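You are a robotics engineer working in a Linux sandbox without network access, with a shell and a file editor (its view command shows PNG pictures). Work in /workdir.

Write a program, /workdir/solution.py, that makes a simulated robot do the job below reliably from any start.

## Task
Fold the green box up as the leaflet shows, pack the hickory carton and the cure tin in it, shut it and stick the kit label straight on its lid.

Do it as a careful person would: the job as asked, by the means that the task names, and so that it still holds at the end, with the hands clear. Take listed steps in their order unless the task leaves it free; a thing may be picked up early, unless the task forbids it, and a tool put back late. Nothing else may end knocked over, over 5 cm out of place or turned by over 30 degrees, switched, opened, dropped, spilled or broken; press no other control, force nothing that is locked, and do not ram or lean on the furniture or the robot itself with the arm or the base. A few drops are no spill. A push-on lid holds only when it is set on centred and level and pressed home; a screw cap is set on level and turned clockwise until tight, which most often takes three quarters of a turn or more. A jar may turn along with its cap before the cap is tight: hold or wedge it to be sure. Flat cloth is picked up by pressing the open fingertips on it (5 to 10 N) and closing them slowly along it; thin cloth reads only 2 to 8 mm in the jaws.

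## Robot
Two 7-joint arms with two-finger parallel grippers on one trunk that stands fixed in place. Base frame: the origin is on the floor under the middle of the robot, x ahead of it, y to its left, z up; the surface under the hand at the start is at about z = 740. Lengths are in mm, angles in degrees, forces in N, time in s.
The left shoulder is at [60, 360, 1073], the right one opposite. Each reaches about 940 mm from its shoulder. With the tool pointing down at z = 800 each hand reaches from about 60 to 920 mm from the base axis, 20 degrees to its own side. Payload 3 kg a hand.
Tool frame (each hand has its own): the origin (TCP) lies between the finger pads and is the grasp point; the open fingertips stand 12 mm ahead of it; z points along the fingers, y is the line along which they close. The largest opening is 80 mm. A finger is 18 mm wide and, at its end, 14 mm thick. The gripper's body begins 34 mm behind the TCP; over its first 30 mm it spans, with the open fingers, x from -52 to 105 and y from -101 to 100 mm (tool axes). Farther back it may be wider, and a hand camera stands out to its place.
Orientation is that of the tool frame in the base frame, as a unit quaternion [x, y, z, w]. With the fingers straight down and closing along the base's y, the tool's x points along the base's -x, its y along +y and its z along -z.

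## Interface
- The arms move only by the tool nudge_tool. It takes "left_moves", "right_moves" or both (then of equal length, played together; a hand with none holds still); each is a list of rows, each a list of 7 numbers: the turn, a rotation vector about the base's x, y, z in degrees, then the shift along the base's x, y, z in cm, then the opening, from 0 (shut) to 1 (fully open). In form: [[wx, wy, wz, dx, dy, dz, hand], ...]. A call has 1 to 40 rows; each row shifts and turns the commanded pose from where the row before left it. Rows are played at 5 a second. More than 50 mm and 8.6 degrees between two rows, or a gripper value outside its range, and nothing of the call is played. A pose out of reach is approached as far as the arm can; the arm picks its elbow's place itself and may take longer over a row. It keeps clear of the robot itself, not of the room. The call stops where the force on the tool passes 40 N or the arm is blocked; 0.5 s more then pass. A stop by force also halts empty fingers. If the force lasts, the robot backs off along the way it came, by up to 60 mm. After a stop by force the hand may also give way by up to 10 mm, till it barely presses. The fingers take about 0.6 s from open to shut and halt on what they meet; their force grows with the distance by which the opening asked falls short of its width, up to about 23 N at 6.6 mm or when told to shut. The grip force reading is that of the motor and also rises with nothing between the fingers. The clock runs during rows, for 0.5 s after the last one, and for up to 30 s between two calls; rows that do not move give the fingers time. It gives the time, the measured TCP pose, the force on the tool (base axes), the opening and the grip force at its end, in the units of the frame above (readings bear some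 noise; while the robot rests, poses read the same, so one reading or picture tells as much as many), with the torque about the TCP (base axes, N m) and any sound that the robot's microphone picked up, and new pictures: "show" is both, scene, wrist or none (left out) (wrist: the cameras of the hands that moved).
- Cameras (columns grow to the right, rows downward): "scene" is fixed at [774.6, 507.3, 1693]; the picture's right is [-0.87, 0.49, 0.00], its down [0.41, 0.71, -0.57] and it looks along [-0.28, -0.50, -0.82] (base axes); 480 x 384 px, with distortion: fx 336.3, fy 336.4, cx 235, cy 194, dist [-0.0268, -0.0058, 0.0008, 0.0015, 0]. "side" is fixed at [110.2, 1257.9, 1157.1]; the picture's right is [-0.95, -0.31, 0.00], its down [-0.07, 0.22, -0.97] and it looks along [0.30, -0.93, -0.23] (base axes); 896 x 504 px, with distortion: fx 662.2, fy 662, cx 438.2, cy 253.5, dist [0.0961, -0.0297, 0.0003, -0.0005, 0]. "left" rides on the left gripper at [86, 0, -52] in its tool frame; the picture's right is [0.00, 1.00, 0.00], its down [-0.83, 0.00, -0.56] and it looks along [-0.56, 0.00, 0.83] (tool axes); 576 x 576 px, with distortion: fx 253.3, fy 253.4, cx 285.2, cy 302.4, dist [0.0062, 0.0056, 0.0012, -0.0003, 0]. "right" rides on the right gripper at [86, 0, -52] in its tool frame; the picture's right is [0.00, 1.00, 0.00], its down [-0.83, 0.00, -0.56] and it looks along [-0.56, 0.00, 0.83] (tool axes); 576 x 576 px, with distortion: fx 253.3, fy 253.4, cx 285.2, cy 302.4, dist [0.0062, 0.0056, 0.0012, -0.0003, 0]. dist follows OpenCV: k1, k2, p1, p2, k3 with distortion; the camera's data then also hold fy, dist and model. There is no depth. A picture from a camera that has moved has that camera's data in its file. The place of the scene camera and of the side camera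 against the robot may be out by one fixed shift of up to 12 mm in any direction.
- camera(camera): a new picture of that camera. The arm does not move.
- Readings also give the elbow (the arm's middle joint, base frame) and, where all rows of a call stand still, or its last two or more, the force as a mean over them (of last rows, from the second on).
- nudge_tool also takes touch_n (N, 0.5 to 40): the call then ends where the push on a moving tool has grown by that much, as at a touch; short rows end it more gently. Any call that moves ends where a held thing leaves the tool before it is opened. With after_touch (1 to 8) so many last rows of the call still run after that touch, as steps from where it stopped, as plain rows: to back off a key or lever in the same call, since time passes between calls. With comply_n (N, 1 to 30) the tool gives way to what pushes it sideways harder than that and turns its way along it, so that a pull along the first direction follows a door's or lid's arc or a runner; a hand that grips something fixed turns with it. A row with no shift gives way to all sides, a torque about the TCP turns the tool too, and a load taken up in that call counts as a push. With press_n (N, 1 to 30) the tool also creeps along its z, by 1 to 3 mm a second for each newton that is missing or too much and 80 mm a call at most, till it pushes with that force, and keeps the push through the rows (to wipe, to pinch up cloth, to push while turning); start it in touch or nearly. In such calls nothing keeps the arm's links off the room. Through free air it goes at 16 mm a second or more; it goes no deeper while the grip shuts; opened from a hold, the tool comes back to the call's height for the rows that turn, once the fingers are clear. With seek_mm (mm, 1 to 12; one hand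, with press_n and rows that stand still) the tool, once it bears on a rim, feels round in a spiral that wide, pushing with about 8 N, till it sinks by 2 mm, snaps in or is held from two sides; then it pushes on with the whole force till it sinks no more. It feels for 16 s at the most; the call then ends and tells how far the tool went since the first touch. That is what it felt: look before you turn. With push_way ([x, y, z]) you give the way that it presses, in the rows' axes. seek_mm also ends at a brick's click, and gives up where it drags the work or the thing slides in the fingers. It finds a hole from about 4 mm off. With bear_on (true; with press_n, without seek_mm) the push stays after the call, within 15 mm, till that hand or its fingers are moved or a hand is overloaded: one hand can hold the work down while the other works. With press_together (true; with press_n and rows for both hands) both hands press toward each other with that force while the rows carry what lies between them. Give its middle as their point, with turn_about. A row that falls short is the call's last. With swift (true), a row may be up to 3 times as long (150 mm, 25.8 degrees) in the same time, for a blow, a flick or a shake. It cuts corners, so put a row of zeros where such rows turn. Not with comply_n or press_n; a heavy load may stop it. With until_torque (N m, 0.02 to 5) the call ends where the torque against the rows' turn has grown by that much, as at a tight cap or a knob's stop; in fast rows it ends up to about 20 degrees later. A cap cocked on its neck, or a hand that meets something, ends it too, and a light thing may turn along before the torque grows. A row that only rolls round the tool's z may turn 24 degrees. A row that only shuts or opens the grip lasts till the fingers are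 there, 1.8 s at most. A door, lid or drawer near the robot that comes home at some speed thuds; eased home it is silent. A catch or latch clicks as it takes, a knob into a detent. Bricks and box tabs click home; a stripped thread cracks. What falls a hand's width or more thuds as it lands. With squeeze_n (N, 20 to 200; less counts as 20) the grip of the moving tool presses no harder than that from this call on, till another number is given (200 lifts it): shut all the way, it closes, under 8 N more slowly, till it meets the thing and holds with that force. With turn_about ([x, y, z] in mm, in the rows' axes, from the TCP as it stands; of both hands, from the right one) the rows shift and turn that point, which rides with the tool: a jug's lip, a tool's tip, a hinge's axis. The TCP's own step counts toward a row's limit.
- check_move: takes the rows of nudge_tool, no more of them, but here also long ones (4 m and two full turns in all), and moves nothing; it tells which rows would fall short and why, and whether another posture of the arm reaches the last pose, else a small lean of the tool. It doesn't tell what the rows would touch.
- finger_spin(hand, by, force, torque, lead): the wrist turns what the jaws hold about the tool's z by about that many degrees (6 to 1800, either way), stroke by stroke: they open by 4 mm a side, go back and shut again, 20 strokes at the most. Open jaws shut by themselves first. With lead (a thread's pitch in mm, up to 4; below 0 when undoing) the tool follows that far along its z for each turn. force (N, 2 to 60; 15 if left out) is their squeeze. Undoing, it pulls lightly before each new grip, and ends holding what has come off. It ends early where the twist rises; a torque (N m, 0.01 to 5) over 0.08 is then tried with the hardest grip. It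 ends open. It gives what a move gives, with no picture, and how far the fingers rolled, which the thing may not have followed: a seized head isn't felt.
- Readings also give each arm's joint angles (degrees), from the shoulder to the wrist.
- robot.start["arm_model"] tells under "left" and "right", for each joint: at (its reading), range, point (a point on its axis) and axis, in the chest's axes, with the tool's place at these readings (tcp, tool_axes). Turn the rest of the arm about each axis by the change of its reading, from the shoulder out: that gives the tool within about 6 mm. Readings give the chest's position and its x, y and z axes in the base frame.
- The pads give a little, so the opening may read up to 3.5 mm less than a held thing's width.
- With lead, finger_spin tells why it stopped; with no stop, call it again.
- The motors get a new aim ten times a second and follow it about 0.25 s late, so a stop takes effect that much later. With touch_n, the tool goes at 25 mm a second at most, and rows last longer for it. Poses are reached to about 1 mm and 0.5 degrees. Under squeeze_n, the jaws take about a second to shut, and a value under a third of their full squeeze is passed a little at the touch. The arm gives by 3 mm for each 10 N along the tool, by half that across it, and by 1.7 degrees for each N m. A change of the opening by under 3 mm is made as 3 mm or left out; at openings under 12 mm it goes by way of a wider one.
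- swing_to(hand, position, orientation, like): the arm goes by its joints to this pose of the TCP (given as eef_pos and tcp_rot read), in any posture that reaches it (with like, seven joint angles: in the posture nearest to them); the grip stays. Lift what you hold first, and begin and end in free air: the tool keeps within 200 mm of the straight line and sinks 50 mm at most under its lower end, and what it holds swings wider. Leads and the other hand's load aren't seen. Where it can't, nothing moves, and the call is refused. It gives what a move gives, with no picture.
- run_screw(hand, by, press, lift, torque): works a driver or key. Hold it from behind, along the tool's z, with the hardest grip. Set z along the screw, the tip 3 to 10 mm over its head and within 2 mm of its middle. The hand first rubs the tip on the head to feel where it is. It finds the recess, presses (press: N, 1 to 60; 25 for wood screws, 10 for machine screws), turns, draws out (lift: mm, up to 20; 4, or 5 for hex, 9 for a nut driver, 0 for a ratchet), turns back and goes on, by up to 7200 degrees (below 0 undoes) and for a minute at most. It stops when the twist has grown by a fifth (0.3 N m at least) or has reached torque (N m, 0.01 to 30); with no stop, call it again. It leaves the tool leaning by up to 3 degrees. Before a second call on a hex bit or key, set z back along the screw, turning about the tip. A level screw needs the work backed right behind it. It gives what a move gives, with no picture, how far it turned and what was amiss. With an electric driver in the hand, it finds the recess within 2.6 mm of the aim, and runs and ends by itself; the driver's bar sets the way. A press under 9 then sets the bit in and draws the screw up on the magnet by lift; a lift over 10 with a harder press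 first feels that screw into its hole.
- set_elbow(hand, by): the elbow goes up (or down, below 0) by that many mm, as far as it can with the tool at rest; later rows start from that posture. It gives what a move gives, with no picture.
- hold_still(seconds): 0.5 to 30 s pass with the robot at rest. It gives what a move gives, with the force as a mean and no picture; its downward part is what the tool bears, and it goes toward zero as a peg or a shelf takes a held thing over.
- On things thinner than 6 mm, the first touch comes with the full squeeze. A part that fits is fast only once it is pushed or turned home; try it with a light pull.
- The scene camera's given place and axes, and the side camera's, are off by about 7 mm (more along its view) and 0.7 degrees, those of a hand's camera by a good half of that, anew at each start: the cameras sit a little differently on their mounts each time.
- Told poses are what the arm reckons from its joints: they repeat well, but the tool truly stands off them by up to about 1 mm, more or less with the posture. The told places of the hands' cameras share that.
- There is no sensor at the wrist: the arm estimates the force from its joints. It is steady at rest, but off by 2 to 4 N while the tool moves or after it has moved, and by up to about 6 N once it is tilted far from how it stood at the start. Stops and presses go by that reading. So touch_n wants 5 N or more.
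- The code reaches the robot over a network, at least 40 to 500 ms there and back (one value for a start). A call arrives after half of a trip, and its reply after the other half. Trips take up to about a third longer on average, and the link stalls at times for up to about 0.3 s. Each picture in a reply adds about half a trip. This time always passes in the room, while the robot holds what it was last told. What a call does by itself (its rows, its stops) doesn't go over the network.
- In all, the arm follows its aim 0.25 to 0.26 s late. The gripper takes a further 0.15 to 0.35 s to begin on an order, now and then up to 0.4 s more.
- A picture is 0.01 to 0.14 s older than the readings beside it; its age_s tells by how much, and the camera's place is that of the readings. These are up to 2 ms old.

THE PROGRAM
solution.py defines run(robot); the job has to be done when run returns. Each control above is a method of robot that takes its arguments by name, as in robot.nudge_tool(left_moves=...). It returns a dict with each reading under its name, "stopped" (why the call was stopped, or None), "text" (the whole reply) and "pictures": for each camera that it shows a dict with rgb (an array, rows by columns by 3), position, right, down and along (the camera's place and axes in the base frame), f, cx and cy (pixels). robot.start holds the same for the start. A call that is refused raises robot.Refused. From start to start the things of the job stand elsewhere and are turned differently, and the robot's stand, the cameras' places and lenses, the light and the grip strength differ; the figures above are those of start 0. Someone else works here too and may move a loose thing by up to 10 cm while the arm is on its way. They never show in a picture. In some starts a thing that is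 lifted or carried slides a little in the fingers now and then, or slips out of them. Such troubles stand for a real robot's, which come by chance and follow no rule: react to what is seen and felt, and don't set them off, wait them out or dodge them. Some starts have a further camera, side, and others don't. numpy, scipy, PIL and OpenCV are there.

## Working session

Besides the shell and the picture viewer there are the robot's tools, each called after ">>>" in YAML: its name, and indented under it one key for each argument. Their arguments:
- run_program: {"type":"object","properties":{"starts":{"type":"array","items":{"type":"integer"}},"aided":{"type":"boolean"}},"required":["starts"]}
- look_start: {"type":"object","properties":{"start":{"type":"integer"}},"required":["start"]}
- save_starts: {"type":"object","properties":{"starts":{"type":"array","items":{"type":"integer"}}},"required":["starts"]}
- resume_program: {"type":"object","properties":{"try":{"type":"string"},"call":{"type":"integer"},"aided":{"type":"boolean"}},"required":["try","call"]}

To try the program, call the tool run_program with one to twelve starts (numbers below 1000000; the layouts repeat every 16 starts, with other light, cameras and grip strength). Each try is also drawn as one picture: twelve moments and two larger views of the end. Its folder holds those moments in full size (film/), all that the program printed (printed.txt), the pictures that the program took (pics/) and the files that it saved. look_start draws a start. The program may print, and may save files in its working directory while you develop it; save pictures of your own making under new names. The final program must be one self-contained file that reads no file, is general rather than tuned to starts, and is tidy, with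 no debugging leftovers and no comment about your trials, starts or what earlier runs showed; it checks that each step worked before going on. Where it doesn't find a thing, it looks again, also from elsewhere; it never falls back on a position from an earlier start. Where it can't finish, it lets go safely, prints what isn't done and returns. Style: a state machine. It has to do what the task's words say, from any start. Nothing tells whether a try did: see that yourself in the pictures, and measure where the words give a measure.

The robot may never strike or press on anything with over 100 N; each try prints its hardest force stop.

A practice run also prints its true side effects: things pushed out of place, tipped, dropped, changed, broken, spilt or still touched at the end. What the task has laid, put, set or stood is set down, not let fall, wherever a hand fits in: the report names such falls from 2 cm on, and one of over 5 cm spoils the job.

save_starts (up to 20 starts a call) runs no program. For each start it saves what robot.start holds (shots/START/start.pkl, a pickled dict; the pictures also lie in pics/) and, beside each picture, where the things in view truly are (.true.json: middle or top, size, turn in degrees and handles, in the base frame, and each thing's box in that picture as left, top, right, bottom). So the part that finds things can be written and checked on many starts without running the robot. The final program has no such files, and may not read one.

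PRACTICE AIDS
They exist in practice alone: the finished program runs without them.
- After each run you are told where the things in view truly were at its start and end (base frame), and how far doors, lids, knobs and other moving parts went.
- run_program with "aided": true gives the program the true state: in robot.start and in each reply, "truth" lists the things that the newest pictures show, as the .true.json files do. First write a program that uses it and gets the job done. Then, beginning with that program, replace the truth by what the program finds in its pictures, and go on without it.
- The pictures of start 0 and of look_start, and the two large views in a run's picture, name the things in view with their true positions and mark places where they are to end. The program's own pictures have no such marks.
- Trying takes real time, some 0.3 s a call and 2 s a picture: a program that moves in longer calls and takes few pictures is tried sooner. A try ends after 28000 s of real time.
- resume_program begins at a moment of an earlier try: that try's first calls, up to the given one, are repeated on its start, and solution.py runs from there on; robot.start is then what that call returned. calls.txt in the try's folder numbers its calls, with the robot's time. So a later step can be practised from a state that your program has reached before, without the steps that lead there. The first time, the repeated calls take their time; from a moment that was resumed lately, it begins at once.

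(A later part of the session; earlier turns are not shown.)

```bash
cd /workdir && cat src/c_vision.py
```

```text
# ---------------------------------------------------------------- pictures

def hand_hulls(gap):
    """Convex parts of a hand, in tool axes from the middle of the fingertips."""
    hulls = [block((-31, 31), (-101, 101), (-112, -45)), block((-52, -31), (-17, 17), (-112, -54)),
             block((-50, 50), (-50, 50), (-290, -112)), block((80, 106), (-14, 14), (-80, -50)),
             block((31, 86), (-7, 7), (-100, -75))]
    for side in (-1, 1):
        inner = side * gap / 2
        hulls.append(block((-9, 9), (inner, inner + side * 14), (-20, 0)))
        hulls.append(np.vstack([block((-9, 9), (inner, inner + side * 15), [-18]),
                                block((-11, 11), (inner, inner + side * 28), [-46])]))
    return hulls


class View:
    """One picture of a hand camera. mount is that camera's turn and shift from its told place."""

    def __init__(self, arms, side, mount):
        shot = arms.reading["pictures"][HAND[side]]
        self.side, self.mount = side, mount
        self.told_eye = vec(*shot["position"]) - Z * TABLE_Z
        self.told_axes = np.array([shot["right"], shot["down"], shot["along"]]).T
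        self.focal = vec(shot["f"], shot.get("fy", shot["f"]))
        self.centre = vec(shot["cx"], shot["cy"])
        self.distortion = shot.get("dist", [0] * 5)
        rgb = cv2.GaussianBlur(np.asarray(shot["rgb"], np.float32), (0, 0), 0.7)
        self.size = rgb.shape[:2]
        self.hidden = self._robot_mask(arms)
        self.rgb, self.table_light = self._balanced(rgb)
        red, green, blue = np.moveaxis(self.rgb, 2, 0)
        self.light = self.rgb.mean(axis=2)
        self.greenness = green - (red + blue) / 2
        self.green = (green - np.maximum(red, blue) > 3 + 0.12 * green) & ~self.hidden

    def _robot_mask(self, arms):
        hulls = []
        for side in SIDES:
            tip, turn, gap = arms.on_table(side)
            parts = [turn.apply(hull) + tip for hull in hand_hulls(gap)]
            if side == self.side:
                hulls += parts[-4:]
            else:
                wrist, elbow = tip - turn.apply(Z) * 230, vec(*arms.reading[HAND[side] + "_elbow"]) - Z * TABLE_Z
                cube = block(*[(-65, 65)] * 3)
                hulls += parts + [cube + spot for spot in np.linspace(wrist, elbow, 6)]
        mask = cv2.dilate(self.paint(hulls), np.ones((15, 15), np.uint8)) > 0
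        mask[int(self.centre[1] + 0.8 * self.focal[1]):] = True
        return mask

    def _balanced(self, rgb):
        """The picture with its colour cast taken out, so that the table is grey, and how light that is."""
        pixels = rgb[::4, ::4][~self.hidden[::4, ::4]]
        pixels = pixels[(pixels.max(axis=1) > 60) & (pixels.max(axis=1) < 245)]
        hues = pixels / pixels.mean(axis=1, keepdims=True)
        cast = np.float32([1.02, 1.02, 0.96])
        first = max(0.06, np.percentile(np.abs(hues - cast).max(axis=1), 15)) if len(hues) else 0
        for leeway in (min(first, 0.2), 0.06, 0.06):
            grey = np.abs(hues - cast).max(axis=1) < leeway
            if grey.sum() < 200:
                return rgb, 140.0
            cast = np.median(hues[grey], axis=0)
        return rgb / cast, float(np.percentile(pixels[grey].mean(axis=1), 60))

    @property
    def eye(self):
        return self.told_eye + self.told_axes @ self.mount[3:]

    def project(self, points, limit=1.9):
        """Pixels of table points; those too far off the axis give NaN."""
        axes = self.told_axes @ Rotation.from_rotvec(self.mount[:3], degrees=True).as_matrix()
        seen = (points - self.eye) @ axes
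        x, y = np.moveaxis(seen[..., :2] / np.maximum(seen[..., 2:], 1e-3), -1, 0)
        square = np.minimum(x * x + y * y, 4.0)
        k1, k2, p1, p2, k3 = self.distortion
        gain = 1 + square * (k1 + square * (k2 + square * k3))
        gain = np.where((seen[..., 2] > 5) & (np.hypot(x, y) < limit), gain, np.nan)
        bent = np.stack([x * gain + 2 * p1 * x * y + p2 * (square + 2 * x * x),
                         y * gain + 2 * p2 * x * y + p1 * (square + 2 * y * y)], axis=-1)
        return bent * self.focal + self.centre

    def over_table(self, edge):
        """The pixels that do not look past the table's near edge."""
        spots = (np.dstack(np.meshgrid(*map(np.arange, self.size[::-1]))) - self.centre) / self.focal
        rays = np.dstack([spots, np.ones(self.size)]) @ self.told_axes.T
        return (rays[..., 2] < 0) & ((edge + 8 - self.eye[0]) * rays[..., 2] > -self.eye[2] * rays[..., 0])

    def outline(self, points, outs, tangents):
        """Pixels of outline points, and the outline's outward normals in the picture."""
        pixels = self.project(points)
        normals = unit(self.project(points + tangents) - pixels)[:, ::-1] * vec(1, -1)
        return pixels, normals * np.sign(np.sum(normals * (self.project(points + outs) - pixels), axis=1))[:, None]

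    def paint(self, hulls, shrink=1):
        """A mask of convex bodies, at 1/shrink of the picture's size."""
        mask = np.zeros((self.size[0] // shrink, self.size[1] // shrink), np.uint8)
        pixels = (self.project(np.vstack(hulls), limit=8) + 0.5) / shrink - 0.5
        for part in np.split(pixels, np.cumsum([len(hull) for hull in hulls])[:-1]):
            part = part[np.isfinite(part[:, 0])]
            if len(part) > 2:
                cv2.fillConvexPoly(mask, cv2.convexHull((part * 16).astype(np.int32)), 1, shift=4)
        return mask

    def sample(self, image, pixels):
        """Values of an image at pixels; NaN outside the picture and behind the robot."""
        spots = np.nan_to_num(pixels, nan=-9).astype(np.float32)
        known = np.where(self.hidden, np.nan, image).astype(np.float32)
        return cv2.remap(known, spots, None, cv2.INTER_LINEAR, borderValue=np.nan)


class Plan:
    """A grid over the table, on which pictures are laid out as seen from above."""

    CELL = 4.0
    xs, ys = np.arange(100, 1100, CELL), np.arange(-800, 900, CELL)

    @classmethod
    def grid(cls, height):
        return np.stack(np.meshgrid(cls.xs, cls.ys, [float(height)], indexing="ij"), axis=-1)[:, :, 0]

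    @classmethod
    def layers(cls, views, feature, height):
        return np.array([view.sample(feature(view), view.project(cls.grid(height))) for view in views])

    @classmethod
    def votes(cls, views, feature, height):
        """From -1 where no view shows the feature to 1 where all do; 0 where none sees the spot."""
        layers = 2 * cls.layers(views, feature, height) - 1
        return (np.nansum(layers, axis=0) / np.maximum(np.isfinite(layers).sum(axis=0), 1)).astype(np.float32)

    @classmethod
    def stencil(cls, hulls, yaw, radius):
        size = int(radius / cls.CELL)
        mask = np.zeros((2 * size + 1, 2 * size + 1), np.uint8)
        for hull in hulls:
            cells = rot(Z, yaw).apply(hull)[:, 1::-1] / cls.CELL + size
            cv2.fillConvexPoly(mask, cv2.convexHull((cells * 16).astype(np.int32)), 1, shift=4)
        return mask.astype(np.float32)

    @classmethod
    def cover(cls, hulls):
        """The cells under convex bodies."""
        mask = np.zeros((len(cls.xs), len(cls.ys)), np.uint8)
        for hull in hulls:
            cells = (hull[:, 1::-1] - (cls.ys[0], cls.xs[0])) / cls.CELL
            cv2.fillConvexPoly(mask, cv2.convexHull((cells * 16).astype(np.int32)), 1, shift=4)
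        return mask > 0

    @classmethod
    def distance(cls, cells):
        return ndimage.distance_transform_edt(~cells) * cls.CELL

    @classmethod
    def best_pose(cls, score, yaws):
        """The pose with the highest value among the maps score(yaw), and that value."""
        best = (-np.inf, None)
        for yaw in yaws:
            values = score(yaw)
            i, j = np.unravel_index(np.argmax(values), values.shape)
            if values[i, j] > best[0]:
                best = (values[i, j], vec(cls.xs[i], cls.ys[j], yaw))
        return best[::-1]


def correlate(image, stencil):
    return cv2.filter2D(image, -1, stencil, borderType=cv2.BORDER_CONSTANT)


# ---------------------------------------------------------------- fitting shapes to pictures

def edge_offsets(view, image, pixels, normals, reach, falling):
    """How far out along each normal the best edge lies, and how steep it is.

    Where falling is set, only a fall of the image's value toward the outside counts.
    """
    steps = np.arange(-reach - 1, reach + 1.1, 0.5)
    line = pixels[:, None] + normals[:, None] * steps[:, None]
    beside = normals[:, None, ::-1] * vec(1.5, -1.5)
    profile = np.mean([view.sample(image, line + k * beside) for k in (-1, 0, 1)], axis=0)
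    fall = (profile[:, :-2] - profile[:, 2:])
    fall = np.where(falling[:, None], fall, np.abs(fall))
    seen = np.isfinite(fall).all(axis=1)
    fall = np.nan_to_num(fall)
    peak = 1 + np.argmax((fall * (1 - 0.5 * (steps[1:-1] / reach) ** 2))[:, 1:-1], axis=1)
    before, top, after = (fall[np.arange(len(fall)), peak + k] for k in (-1, 0, 1))
    fine = np.clip((after - before) / np.maximum(2 * (2 * top - before - after), 1e-3), -1, 1)
    return steps[peak + 1] + 0.5 * fine, np.where(seen, top, np.nan)


def find_edges(shape, view, reach):
    """Match the shape's outline to a view: chosen points, their normals, targets and weights."""
    points, outs, tangents = shape.rims(view.eye)
    pixels, normals = view.outline(points, outs, tangents)
    image, clear, faint = shape.contrast(view, points, outs, tangents)
    chosen = np.flatnonzero((clear | faint) & np.isfinite(normals[:, 0]))
    if len(chosen) == 0:
        return chosen, np.zeros((0, 2)), np.zeros((0, 2)), np.zeros(0)
    pixels, normals, clear = pixels[chosen], normals[chosen], clear[chosen]
    offsets, steepness = edge_offsets(view, image, pixels, normals, reach, clear)
    weights = np.clip(steepness / 3 - 0.5, 0, 1) * np.where(clear, 1, 0.4)
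    seen = np.isfinite(weights)
    return chosen[seen], normals[seen], (pixels + normals * offsets[:, None])[seen], weights[seen]


def fit_edges(shape, views, spread, reaches=(8, 5, 3, 3), mounts=(), least=12):
    """Move the shape's outline onto the edges in the views; spread is how unsure its state is.

    The camera mounts that are given are fitted along. Returns the share of edge points that agree,
    or 0 where fewer than least of them show.
    """
    free = np.flatnonzero(spread)
    knobs = [(shape.state, k) for k in free] + [(mount, k) for mount in mounts for k in range(6)]
    doubt = np.r_[spread[free], np.tile([0.5, 0.5, 0.5, 4, 4, 4], len(mounts))]
    prior = np.r_[shape.state[free], np.zeros(6 * len(mounts))]

    def misses(matches):
        return np.concatenate([np.sum(normals * (view.project(shape.rims(view.eye)[0][chosen]) - targets), axis=1)
                               for view, (chosen, normals, targets, _) in zip(views, matches)])

    for reach in reaches:
        matches = [find_edges(shape, view, reach) for view in views]
        weights = np.concatenate([match[3] for match in matches])
        miss = np.nan_to_num(misses(matches))
        if len(miss) < least:
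            return 0.0
        slopes = []
        for values, k in knobs:
            values[k] += 0.1
            slopes.append(np.nan_to_num(misses(matches) - miss) / 0.1)
            values[k] -= 0.1
        slopes, change = np.array(slopes).T, np.zeros(len(knobs))
        drift = prior - [values[k] for values, k in knobs]
        for scale in np.geomspace(reach / 2, max(0.7, reach / 6), 6):
            trust = weights / (1 + ((miss + slopes @ change) / scale) ** 2) ** 2
            change = np.linalg.solve(slopes.T @ (slopes * trust[:, None]) + np.diag(4 / doubt ** 2),
                                     4 * drift / doubt ** 2 - slopes.T @ (trust * miss))
        for (values, k), delta in zip(knobs, change):
            values[k] += delta
    return float(np.mean((np.abs(miss + slopes @ change) < 1.5) & (weights > 0.1)))


def mismatch_with(views, feature, shrink=3):
    """A function that tells how badly convex bodies cover a feature: 0 is best, 1 is worst."""
    def small(mask):
        return cv2.resize(mask.astype(np.float32), None, fx=1 / shrink, fy=1 / shrink, interpolation=cv2.INTER_AREA)

    wanted = [(small(feature(view) & ~view.hidden), small(~view.hidden)) for view in views]

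    def mismatch(hulls):
        shared = either = 1e-6
        for view, (mask, known) in zip(views, wanted):
            painted = view.paint(hulls, shrink) * known
            shared += np.minimum(painted, mask).sum()
            either += np.maximum(painted, mask).sum()
        return 1 - shared / either

    return mismatch


def descend(cost, state, steps, rounds=4):
    """Lower cost() by changing state in place, one entry at a time, in steps that shrink."""
    best = cost()
    for scale in 0.5 ** np.arange(rounds):
        for _ in range(4):
            before = best
            for k in np.flatnonzero(steps):
                for step in (steps[k] * scale, -steps[k] * scale):
                    while True:
                        state[k] += step
                        value = cost()
                        if value > best - 1e-5:
                            state[k] -= step
                            break
                        best = value
            if best == before:
                break
    return best


def find_blank(views):
    """The flat blank, searched for all over the table; None if it is not there."""
    votes = Plan.votes(views, lambda view: view.green, CARD)
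    hulls = Box.flat(TABLE).hulls()
    pose, score = Plan.best_pose(lambda yaw: correlate(votes, Plan.stencil(hulls, yaw, 340)), range(-180, 180, 4))
    return Box.flat(pose) if score > 0.5 * Plan.stencil(hulls, 0, 340).sum() else None


def edge_support(box, views, crease):
    """How much steeper the pictures are along a panel's outline than beside it."""
    total = 0.0
    for view in views:
        points, outs, tangents = box.rims(view.eye)
        own = RIM_OWNER == SLOT[crease]
        points, outs, tangents = points[own], outs[own], tangents[own]
        image, clear, faint = box.contrast(view, points, outs, tangents)
        pixels, normals = view.outline(points, outs, tangents)
        shows = (clear | faint) & np.isfinite(normals[:, 0])
        if shows.any():
            steepness = edge_offsets(view, image, pixels[shows], normals[shows], 1, clear[shows])[1]
            total += np.nansum(np.clip(steepness / 5, 0, 1) - 0.5)
    return total


def follow_box(box, views, worked):
    """Bring the box up to date from the views. Returns the share of its outline that they confirm.

    The box holds what the last move should have made of it. The creases in worked may stand at any
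    angle, and the move may also have failed and left all as it was last seen.
    """
    mismatch = mismatch_with(views, lambda view: view.green)
    loose = np.array([crease not in box.firm for crease in SLOT])
    spread = np.r_[10, 10, 5, 5.0 * loose]

    def cost():
        return mismatch(box.hulls())

    def scan(crease, step):
        costs = {}
        for angle in np.arange(-42 * (crease == "lid" or crease[0] == "front ear"), 111, step):
            box[crease] = angle
            costs[angle] = cost() - 5e-4 * edge_support(box, views, crease) * (step < 5)
        box[crease] = min(costs, key=costs.get)

    def settle():
        descend(cost, box.state, (16, 16, 6), 3)
        for crease in worked:
            scan(crease, 6)
        descend(cost, box.state, np.r_[4, 4, 2, 4.0 * loose * [crease in LARGE_CREASES for crease in SLOT]], 2)
        fit_edges(box, views, spread, (6, 4))
        for crease in worked:
            if crease not in LARGE_CREASES:
                scan(crease, 3)
        return fit_edges(box, views, spread, (4, 3, 3))

    expected = box.state.copy()
    agreement = settle()
    if agreement < 0.55:
        box.state[:] = expected
        costs = {}
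        for offset in block(range(-120, 121, 40), range(-120, 121, 40), range(-45, 46, 15)):
            box.state[:3] = expected[:3] + offset
            costs[tuple(box.pose)] = cost()
        box.state[:3] = min(costs, key=costs.get)
        agreement = settle()
    if worked:
        done, merit = box.state.copy(), agreement - cost()
        box.state[3:] = np.where(loose, box.last_seen[3:], 90)
        if (undone := settle()) - cost() > merit + 0.03:
            agreement = undone
        else:
            box.state[:] = done
    if agreement > 0.5:
        box.last_seen = box.state.copy()
    else:
        box.state[:] = expected
    return agreement


def is_bare_table(view):
    slope = np.hypot(*np.gradient(np.log(cv2.GaussianBlur(view.light, (0, 0), 1.2) + 10)))
    smooth = cv2.dilate(slope, np.ones((3, 3), np.uint8)) < 0.035
    return smooth & (np.ptp(view.rgb, axis=2) < 6 + 0.1 * view.light) & (view.light > 0.42 * view.table_light)


def find_table_edge(views):
    """The x of the table's near edge."""
    votes = Plan.votes(views, lambda view: is_bare_table(view) | view.green, 0)
    profile = votes[:, np.abs(Plan.ys - 100) < 450].mean(axis=1)
    rise = np.convolve(profile, np.r_[np.ones(12), -np.ones(12)], "same")
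    return float(Plan.xs[12 + np.argmax(rise[12:len(rise) // 2])]) - Plan.CELL


def is_dark(view):
    return (view.light < 0.6 * view.table_light) & ~view.green


def feeder_darkness(views, pose):
    """The dark share of what the views show where the feeder would be, were the label at this pose."""
    label = placed(pose, slab(LABEL_WIDTH + 4, LABEL_LENGTH + 4, FEEDER_HEIGHT, FEEDER_HEIGHT))
    return np.mean(np.concatenate([is_dark(view)[(view.paint([placed(pose, FEEDER)]) > view.paint([label])) & ~view.hidden]
                                   for view in views]))


def find_label(views, edge):
    """The label on its dark feeder, on the right of the table and within reach; None if it is not there."""
    def stencil(yaw):
        label = Plan.stencil([slab(LABEL_WIDTH - 8, LABEL_LENGTH - 8, 0, 0)], yaw, 120)
        rest = Plan.stencil([FEEDER], yaw, 120) * (1 - Plan.stencil([slab(LABEL_WIDTH, LABEL_LENGTH, 0, 0)], yaw, 120))
        return (rest / rest.sum() - label / label.sum()) / 2

    votes = Plan.votes(views, is_dark, FEEDER_HEIGHT)
    votes[Plan.xs < edge] = -1
    grid = Plan.grid(0)
    possible = (grid[..., 1] < -60) & (from_shoulder(RIGHT, grid) < 860)
    for _ in range(3):
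        pose, score = Plan.best_pose(lambda yaw: correlate(votes, stencil(yaw)) * possible, range(-180, 180, 5))
        label = Label(pose, FEEDER_HEIGHT)
        if score > 0.5 and fit_edges(label, views, vec(8, 8, 5, 2), (6, 4, 3, 3), least=45) > 0.8:
            flip = max((0, 180), key=lambda flip: feeder_darkness(views, label.pose + Z * flip))
            label.state[2] = wrap(label.state[2] + flip)
            return label
        possible &= ~Plan.cover([placed(pose, slab(100, 100, 0, 0))])
    return None


def find_item(item, views, edge, base=0.0):
    """How the item lies on the table, flat or on its side; None if it is not seen."""
    def stencil(size, yaw):
        top = Plan.stencil([slab(size[0], size[1], 0, 0)], yaw, 110)
        ring = Plan.stencil([slab(size[0] + 44, size[1] + 44, 0, 0)], yaw, 110) - top
        return (top / top.sum() - ring / ring.sum()) / 2

    length, width, height = item.size
    coloured, found = {view: item.colour(view) & view.over_table(edge) for view in views}, []
    for size in ((length, width, height), (length, height, width)):
        votes = Plan.votes(views, coloured.get, base + size[2])
        pose, score = Plan.best_pose(lambda yaw: correlate(votes, stencil(size, yaw)), range(-90, 90, 10))
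        if score < 0.45:
            continue
        near = [placed(pose, slab(size[0] + 50, size[1] + 50, base, base + 60))]
        mismatch = mismatch_with(views, lambda view: solid(coloured[view]) & (view.paint(near) > 0), 1)
        shape = slab(size[0], size[1], base, base + size[2])
        found.append((descend(lambda: mismatch([placed(pose, shape)]), pose, (3, 3, 4), 3), Lie(pose, size)))
    worst, lie = min(found, key=lambda entry: entry[0], default=(1, None))
    return lie if worst < 0.4 else None


def lies_in_box(item, views, pose):
    """Whether the item shows in the open box at this pose, and nowhere on or beside its walls."""
    inside = near = 0
    for view in views:
        coloured = ndimage.binary_opening(item.colour(view) & view.over_table(pose[0] - 80) & ~view.hidden)
        inside += (coloured * view.paint([placed(pose, slab(2 * WALL_U, 2 * HALF_V, 0, 56))])).sum()
        near += (coloured * view.paint([placed(pose, slab(2 * WALL_U + 30, 2 * HALF_V + 30, 0, 100))])).sum()
    return inside > max(400, 0.9 * near)


def solid(mask):
    """The mask with the print on a thing filled in."""
    return ndimage.binary_fill_holes(cv2.morphologyEx(mask.astype(np.uint8), cv2.MORPH_CLOSE, np.ones((5, 5), np.uint8)))


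class Room:
    """How far each spot is from the nearest thing that stands up from the table, or from what was not seen."""

    NARROWEST = 80  # a smaller gap may be a grey or shiny part of a thing

    def __init__(self, views, edge, low_things, tall_things):
        bare = (np.nan_to_num(Plan.layers(views, is_bare_table, 0)) > 0.9).any(axis=0)
        bare |= ndimage.binary_dilation(Plan.cover(low_things), iterations=5)
        bare[Plan.xs < edge + 20] = True
        taken = ndimage.binary_opening(~bare, np.ones((2, 2))) | Plan.cover(tall_things)
        taken = Plan.distance(Plan.distance(taken) > self.NARROWEST / 2) > self.NARROWEST / 2
        self.distance = Plan.distance(taken) - Plan.distance(~taken)

    def clearance(self, points):
        cells = (points[..., :2] - (Plan.xs[0], Plan.ys[0])) / Plan.CELL
        return ndimage.map_coordinates(self.distance, np.moveaxis(cells, -1, 0), order=1, mode="nearest")
```

```bash
cd /workdir && cat src/d_plan.py
```

```text
# ---------------------------------------------------------------- where things go

WORK_YAW = -90.0        # the front wall faces the robot
MIDDLE = vec(0, 60, 0)  # of the flat blank
CAGES = (("front", "back"), ("front", "tuck"), ("front", "wing"), ("wing", "wing"))


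def from_shoulder(side, points):
    return np.linalg.norm(points[..., :2] - SHOULDER[side], axis=-1)


def label_hand(label):
    """The hand that gets at the label's free end, and its turn there, leaning left as far as its reach asks."""
    for angle, side in product((0, 8, 15, 22, 29), (RIGHT, LEFT)):
        if in_reach(side, placed(label.pose, vec(-220 * sin(angle), -100, 0)), 295, 778):
            return side, lean(-angle) * upright(90 - 90 * side)
    return RIGHT, OUTWARD


class Places:
    """The poses of the box for the parts of the job, given the table's near edge and the label on its feeder."""

    def __init__(self, edge, label):
        feeder = placed(label.pose, outline_points(FEEDER[[0, 4, 6, 2]])[0])

        def off_feeder(x, y, room, v=-30):
            """This pose, or one farther left, so that the right hand has room beside the box at v."""
            beside = feeder[np.abs(feeder[:, 0] - x - v) < 110, 1]
            return vec(x, max([y, *(beside + room)]), WORK_YAW)

        x = float(np.clip(500, edge + 85, edge + 235))
        self.flat = vec(edge + 165, 120, WORK_YAW)
        self.back = off_feeder(min(x, edge + 175), 120, 365)  # to raise the back wall
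        self.work = {LEFT: vec(x, 120, WORK_YAW), RIGHT: off_feeder(x, 205, 410)}  # for a hand beside that side
        self.shut = off_feeder(x, 50, 235, 100) if label_hand(label)[0] == RIGHT else vec(x, 20, -70)


def in_reach(side, points, nearest=310, farthest=785):
    """Whether the hand gets to these points with its fingers down."""
    distance = from_shoulder(side, points)
    return (distance > nearest) & (distance < farthest)


def drawn_in(side, w, farthest):
    """A waypoint on the table, taken toward the shoulder where it lies farther out than that."""
    excess = max(0, from_shoulder(side, w.tip) - farthest)
    return moved(w, *excess * unit(SHOULDER[side] - w.tip[:2]), 0)


def hand_footprint(heading):
    """Points round the hand's body and camera, seen from above, from the middle of the fingertips."""
    points = [(x, y, 0) for x in (-31, 31) for y in (-100, -50, 0, 50, 100)] + [(-52, 0, 0), (70, 0, 0), (106, 0, 0)]
    return upright(heading).apply(points)


def finger_extent(turn, normal):
    """How far the shut fingers stand out from their middle along a level direction."""
    return 9 * np.abs(normal @ turn.apply(X)) + 14 * np.abs(normal @ turn.apply(Y))


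def slide_paths(start, goal):
    """Ways for the flat blank, as poses: over to where it can turn freely, round, and on to its goal."""
    turn = wrap(goal[2] - start[2])
    first, last = placed(start, MIDDLE) + Z * start[2], placed(goal, MIDDLE) + Z * (start[2] + turn)
    paths = []
    for nearer in (0, 25, 50, 75, 100):
        pivot = last - X * nearer
        keys = [first, pivot - Z * turn, pivot, last] if abs(turn) > 45 or nearer else [first, last]
        path = np.vstack([first] + [np.linspace(old, new, int(np.linalg.norm((new - old) / (20, 20, 5))) + 2)[1:]
                                    for old, new in zip(keys, keys[1:])])
        paths.append(path - rot(Z, path[:, 2:]).apply(MIDDLE))
    return paths


def notch(kind, side):
    """An inner corner of the blank's outline: a point and an outward normal for each of its edges."""
    edges = {"front": (((167, -80, 0), X), ((180, -66, 0), -Y)),
             "back": (((167, 80, 0), X), ((180, 66, 0), Y)),
             "wing": (((142, 126.6, 0), vec(0.073, 0.997, 0)), ((130, 153, 0), vec(0.843, -0.539, 0))),
             "tuck": (((95, 280, 0), X), ((97, 254.7, 0), vec(0.332, 0.943, 0)))}[kind]
    return [(vec(*point) * (side, 1, 1), normal * (side, 1, 1)) for point, normal in edges]


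def in_notch(edges, poses, turn, play):
    """Where the shut fingers stand in a notch of the blank at these poses, play away from both edges."""
    yaws = rot(Z, poses[:, 2:])
    normals = np.stack([yaws.apply(normal) for _, normal in edges], axis=1)
    points = np.stack([yaws.apply(point) + poses * (1, 1, 0) for point, _ in edges], axis=1)
    levels = np.sum(normals * points, axis=2) + finger_extent(turn, normals) + play
    return np.linalg.solve(normals[..., :2], levels[..., None])[..., 0] @ np.eye(2, 3)


def run_lengths(flags):
    """For each entry, how many in a row are set from there on."""
    stops = np.where(np.r_[flags, False], len(flags), np.arange(len(flags) + 1))
    return np.minimum.accumulate(stops[::-1])[:0:-1] - np.arange(len(flags))


def cages_along(path, room):
    """Cover a path with cages: a finger of each hand in two opposite notches of the blank.

    Gives, for each stretch, {side: (notch, turn)} and its poses. The last may end short of the goal.
    """
    options = []
    for (near, far), flip, order in product(CAGES, SIDES, (1, -1)):
        notches = dict(zip(SIDES, (notch(near, flip), notch(far, -flip))[::order]))
        turns, lengths, tips = {}, {}, {}
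        for side in SIDES:
            turns[side], runs = [], []
            for heading in (180, 150, 210, 120, 240, 180 + 90 * side):
                tips[side] = in_notch(notches[side], path, upright(heading), 6)
                clearance = room.clearance(tips[side][:, None] + hand_footprint(heading)).min(axis=1)
                turns[side].append(upright(heading))
                runs.append(run_lengths(in_reach(side, tips[side]) & (clearance > 5)))
            lengths[side] = np.array(runs)
        across = unit(tips[LEFT] - tips[RIGHT])[:, 1]
        length = np.min([run_lengths(across > cos(58))] + [lengths[side].max(axis=0) for side in SIDES], axis=0)
        options.append((length + 0.3 * np.maximum(across, 0) + 0.5 * (far != "wing"), notches, turns, lengths))
    stretches, first = [], 0
    while first < len(path) - 1:
        merit, notches, turns, lengths = max(options, key=lambda option: option[0][first])
        count = int(merit[first])
        if count < 2:
            break
        cage = {side: (notches[side], turns[side][np.argmax(lengths[side][:, first] >= count)]) for side in SIDES}
        stretches.append((cage, path[first:first + count]))
        first += count - 1
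    return stretches


def next_cage(paths, room):
    """The first stretch of the best of these paths; None if the hands cannot get at the blank."""
    def cost(plan):
        rank, stretches = plan
        return np.linalg.norm((stretches[-1][1][-1] - paths[rank][-1]) / (8, 8, 1)) + len(stretches) + 0.3 * rank

    plans = [(rank, stretches) for rank, path in enumerate(paths) if (stretches := cages_along(path, room))]
    return min(plans, key=cost)[1][0] if plans else None


def work_area(start, places):
    """The cells that the blank, the box and the hands beside them will pass over."""
    poses = np.vstack(slide_paths(start, places.flat)[::2] + [places.back])
    hulls = [hull for pose in poses for hull in Box.flat(pose).hulls()]
    hulls.append(placed(places.work[LEFT], block((-345, 120), (-75, 135), [0])))
    hulls.append(placed(places.work[RIGHT], block((-150, 205), (-140, 300), [0])))
    return Plan.distance(Plan.cover(hulls)) < 30


def footprint(lie, margin=0):
    return placed(lie.pose, slab(lie.size[0] + 2 * margin, lie.size[1] + 2 * margin, 0, 0))


def parking_place(lies, banned, room, edge):
    """The cost of parking these items in turn, near by and with room for the left hand, and the first one's pose."""
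    if not lies:
        return 0, None
    (start, size), *rest = lies
    grid = Plan.grid(0)
    usable = in_reach(LEFT, grid, 370, 755) & (grid[..., 1] > 0)
    usable &= (grid[..., 0] > edge + 75) & (grid[..., 0] < edge + 480)
    taken = (banned | Plan.cover([footprint(lie, 45) for lie in rest])).astype(np.float32)
    best = np.inf, None
    for heading in (90, 135, 180, 225):
        spots = grid[usable & (correlate(taken, Plan.stencil([slab(*size[:2], 0, 0)], heading, 80)) < 0.5)]
        back = start * (1, 1, 0) - spots
        clearance = np.min([room.clearance((spots + share * back)[:, None] + hand_footprint(heading)).min(axis=1)
                            for share in (0, 0.15, 0.3)], axis=0)
        costs = np.linalg.norm(back, axis=1) + 10 * np.maximum(60 - clearance, 0)
        costs += 2 * np.maximum(from_shoulder(LEFT, spots) - 660, 0)
        costs[clearance < 5] = np.inf
        if len(costs):
            pose = vec(*spots[np.argmin(costs), :2], heading)
            cost = costs.min() + parking_place(rest, banned | Plan.cover([footprint(Lie(pose, size), 45)]), room, edge)[0]
            if cost < best[0]:
                best = cost, pose
    return best
```

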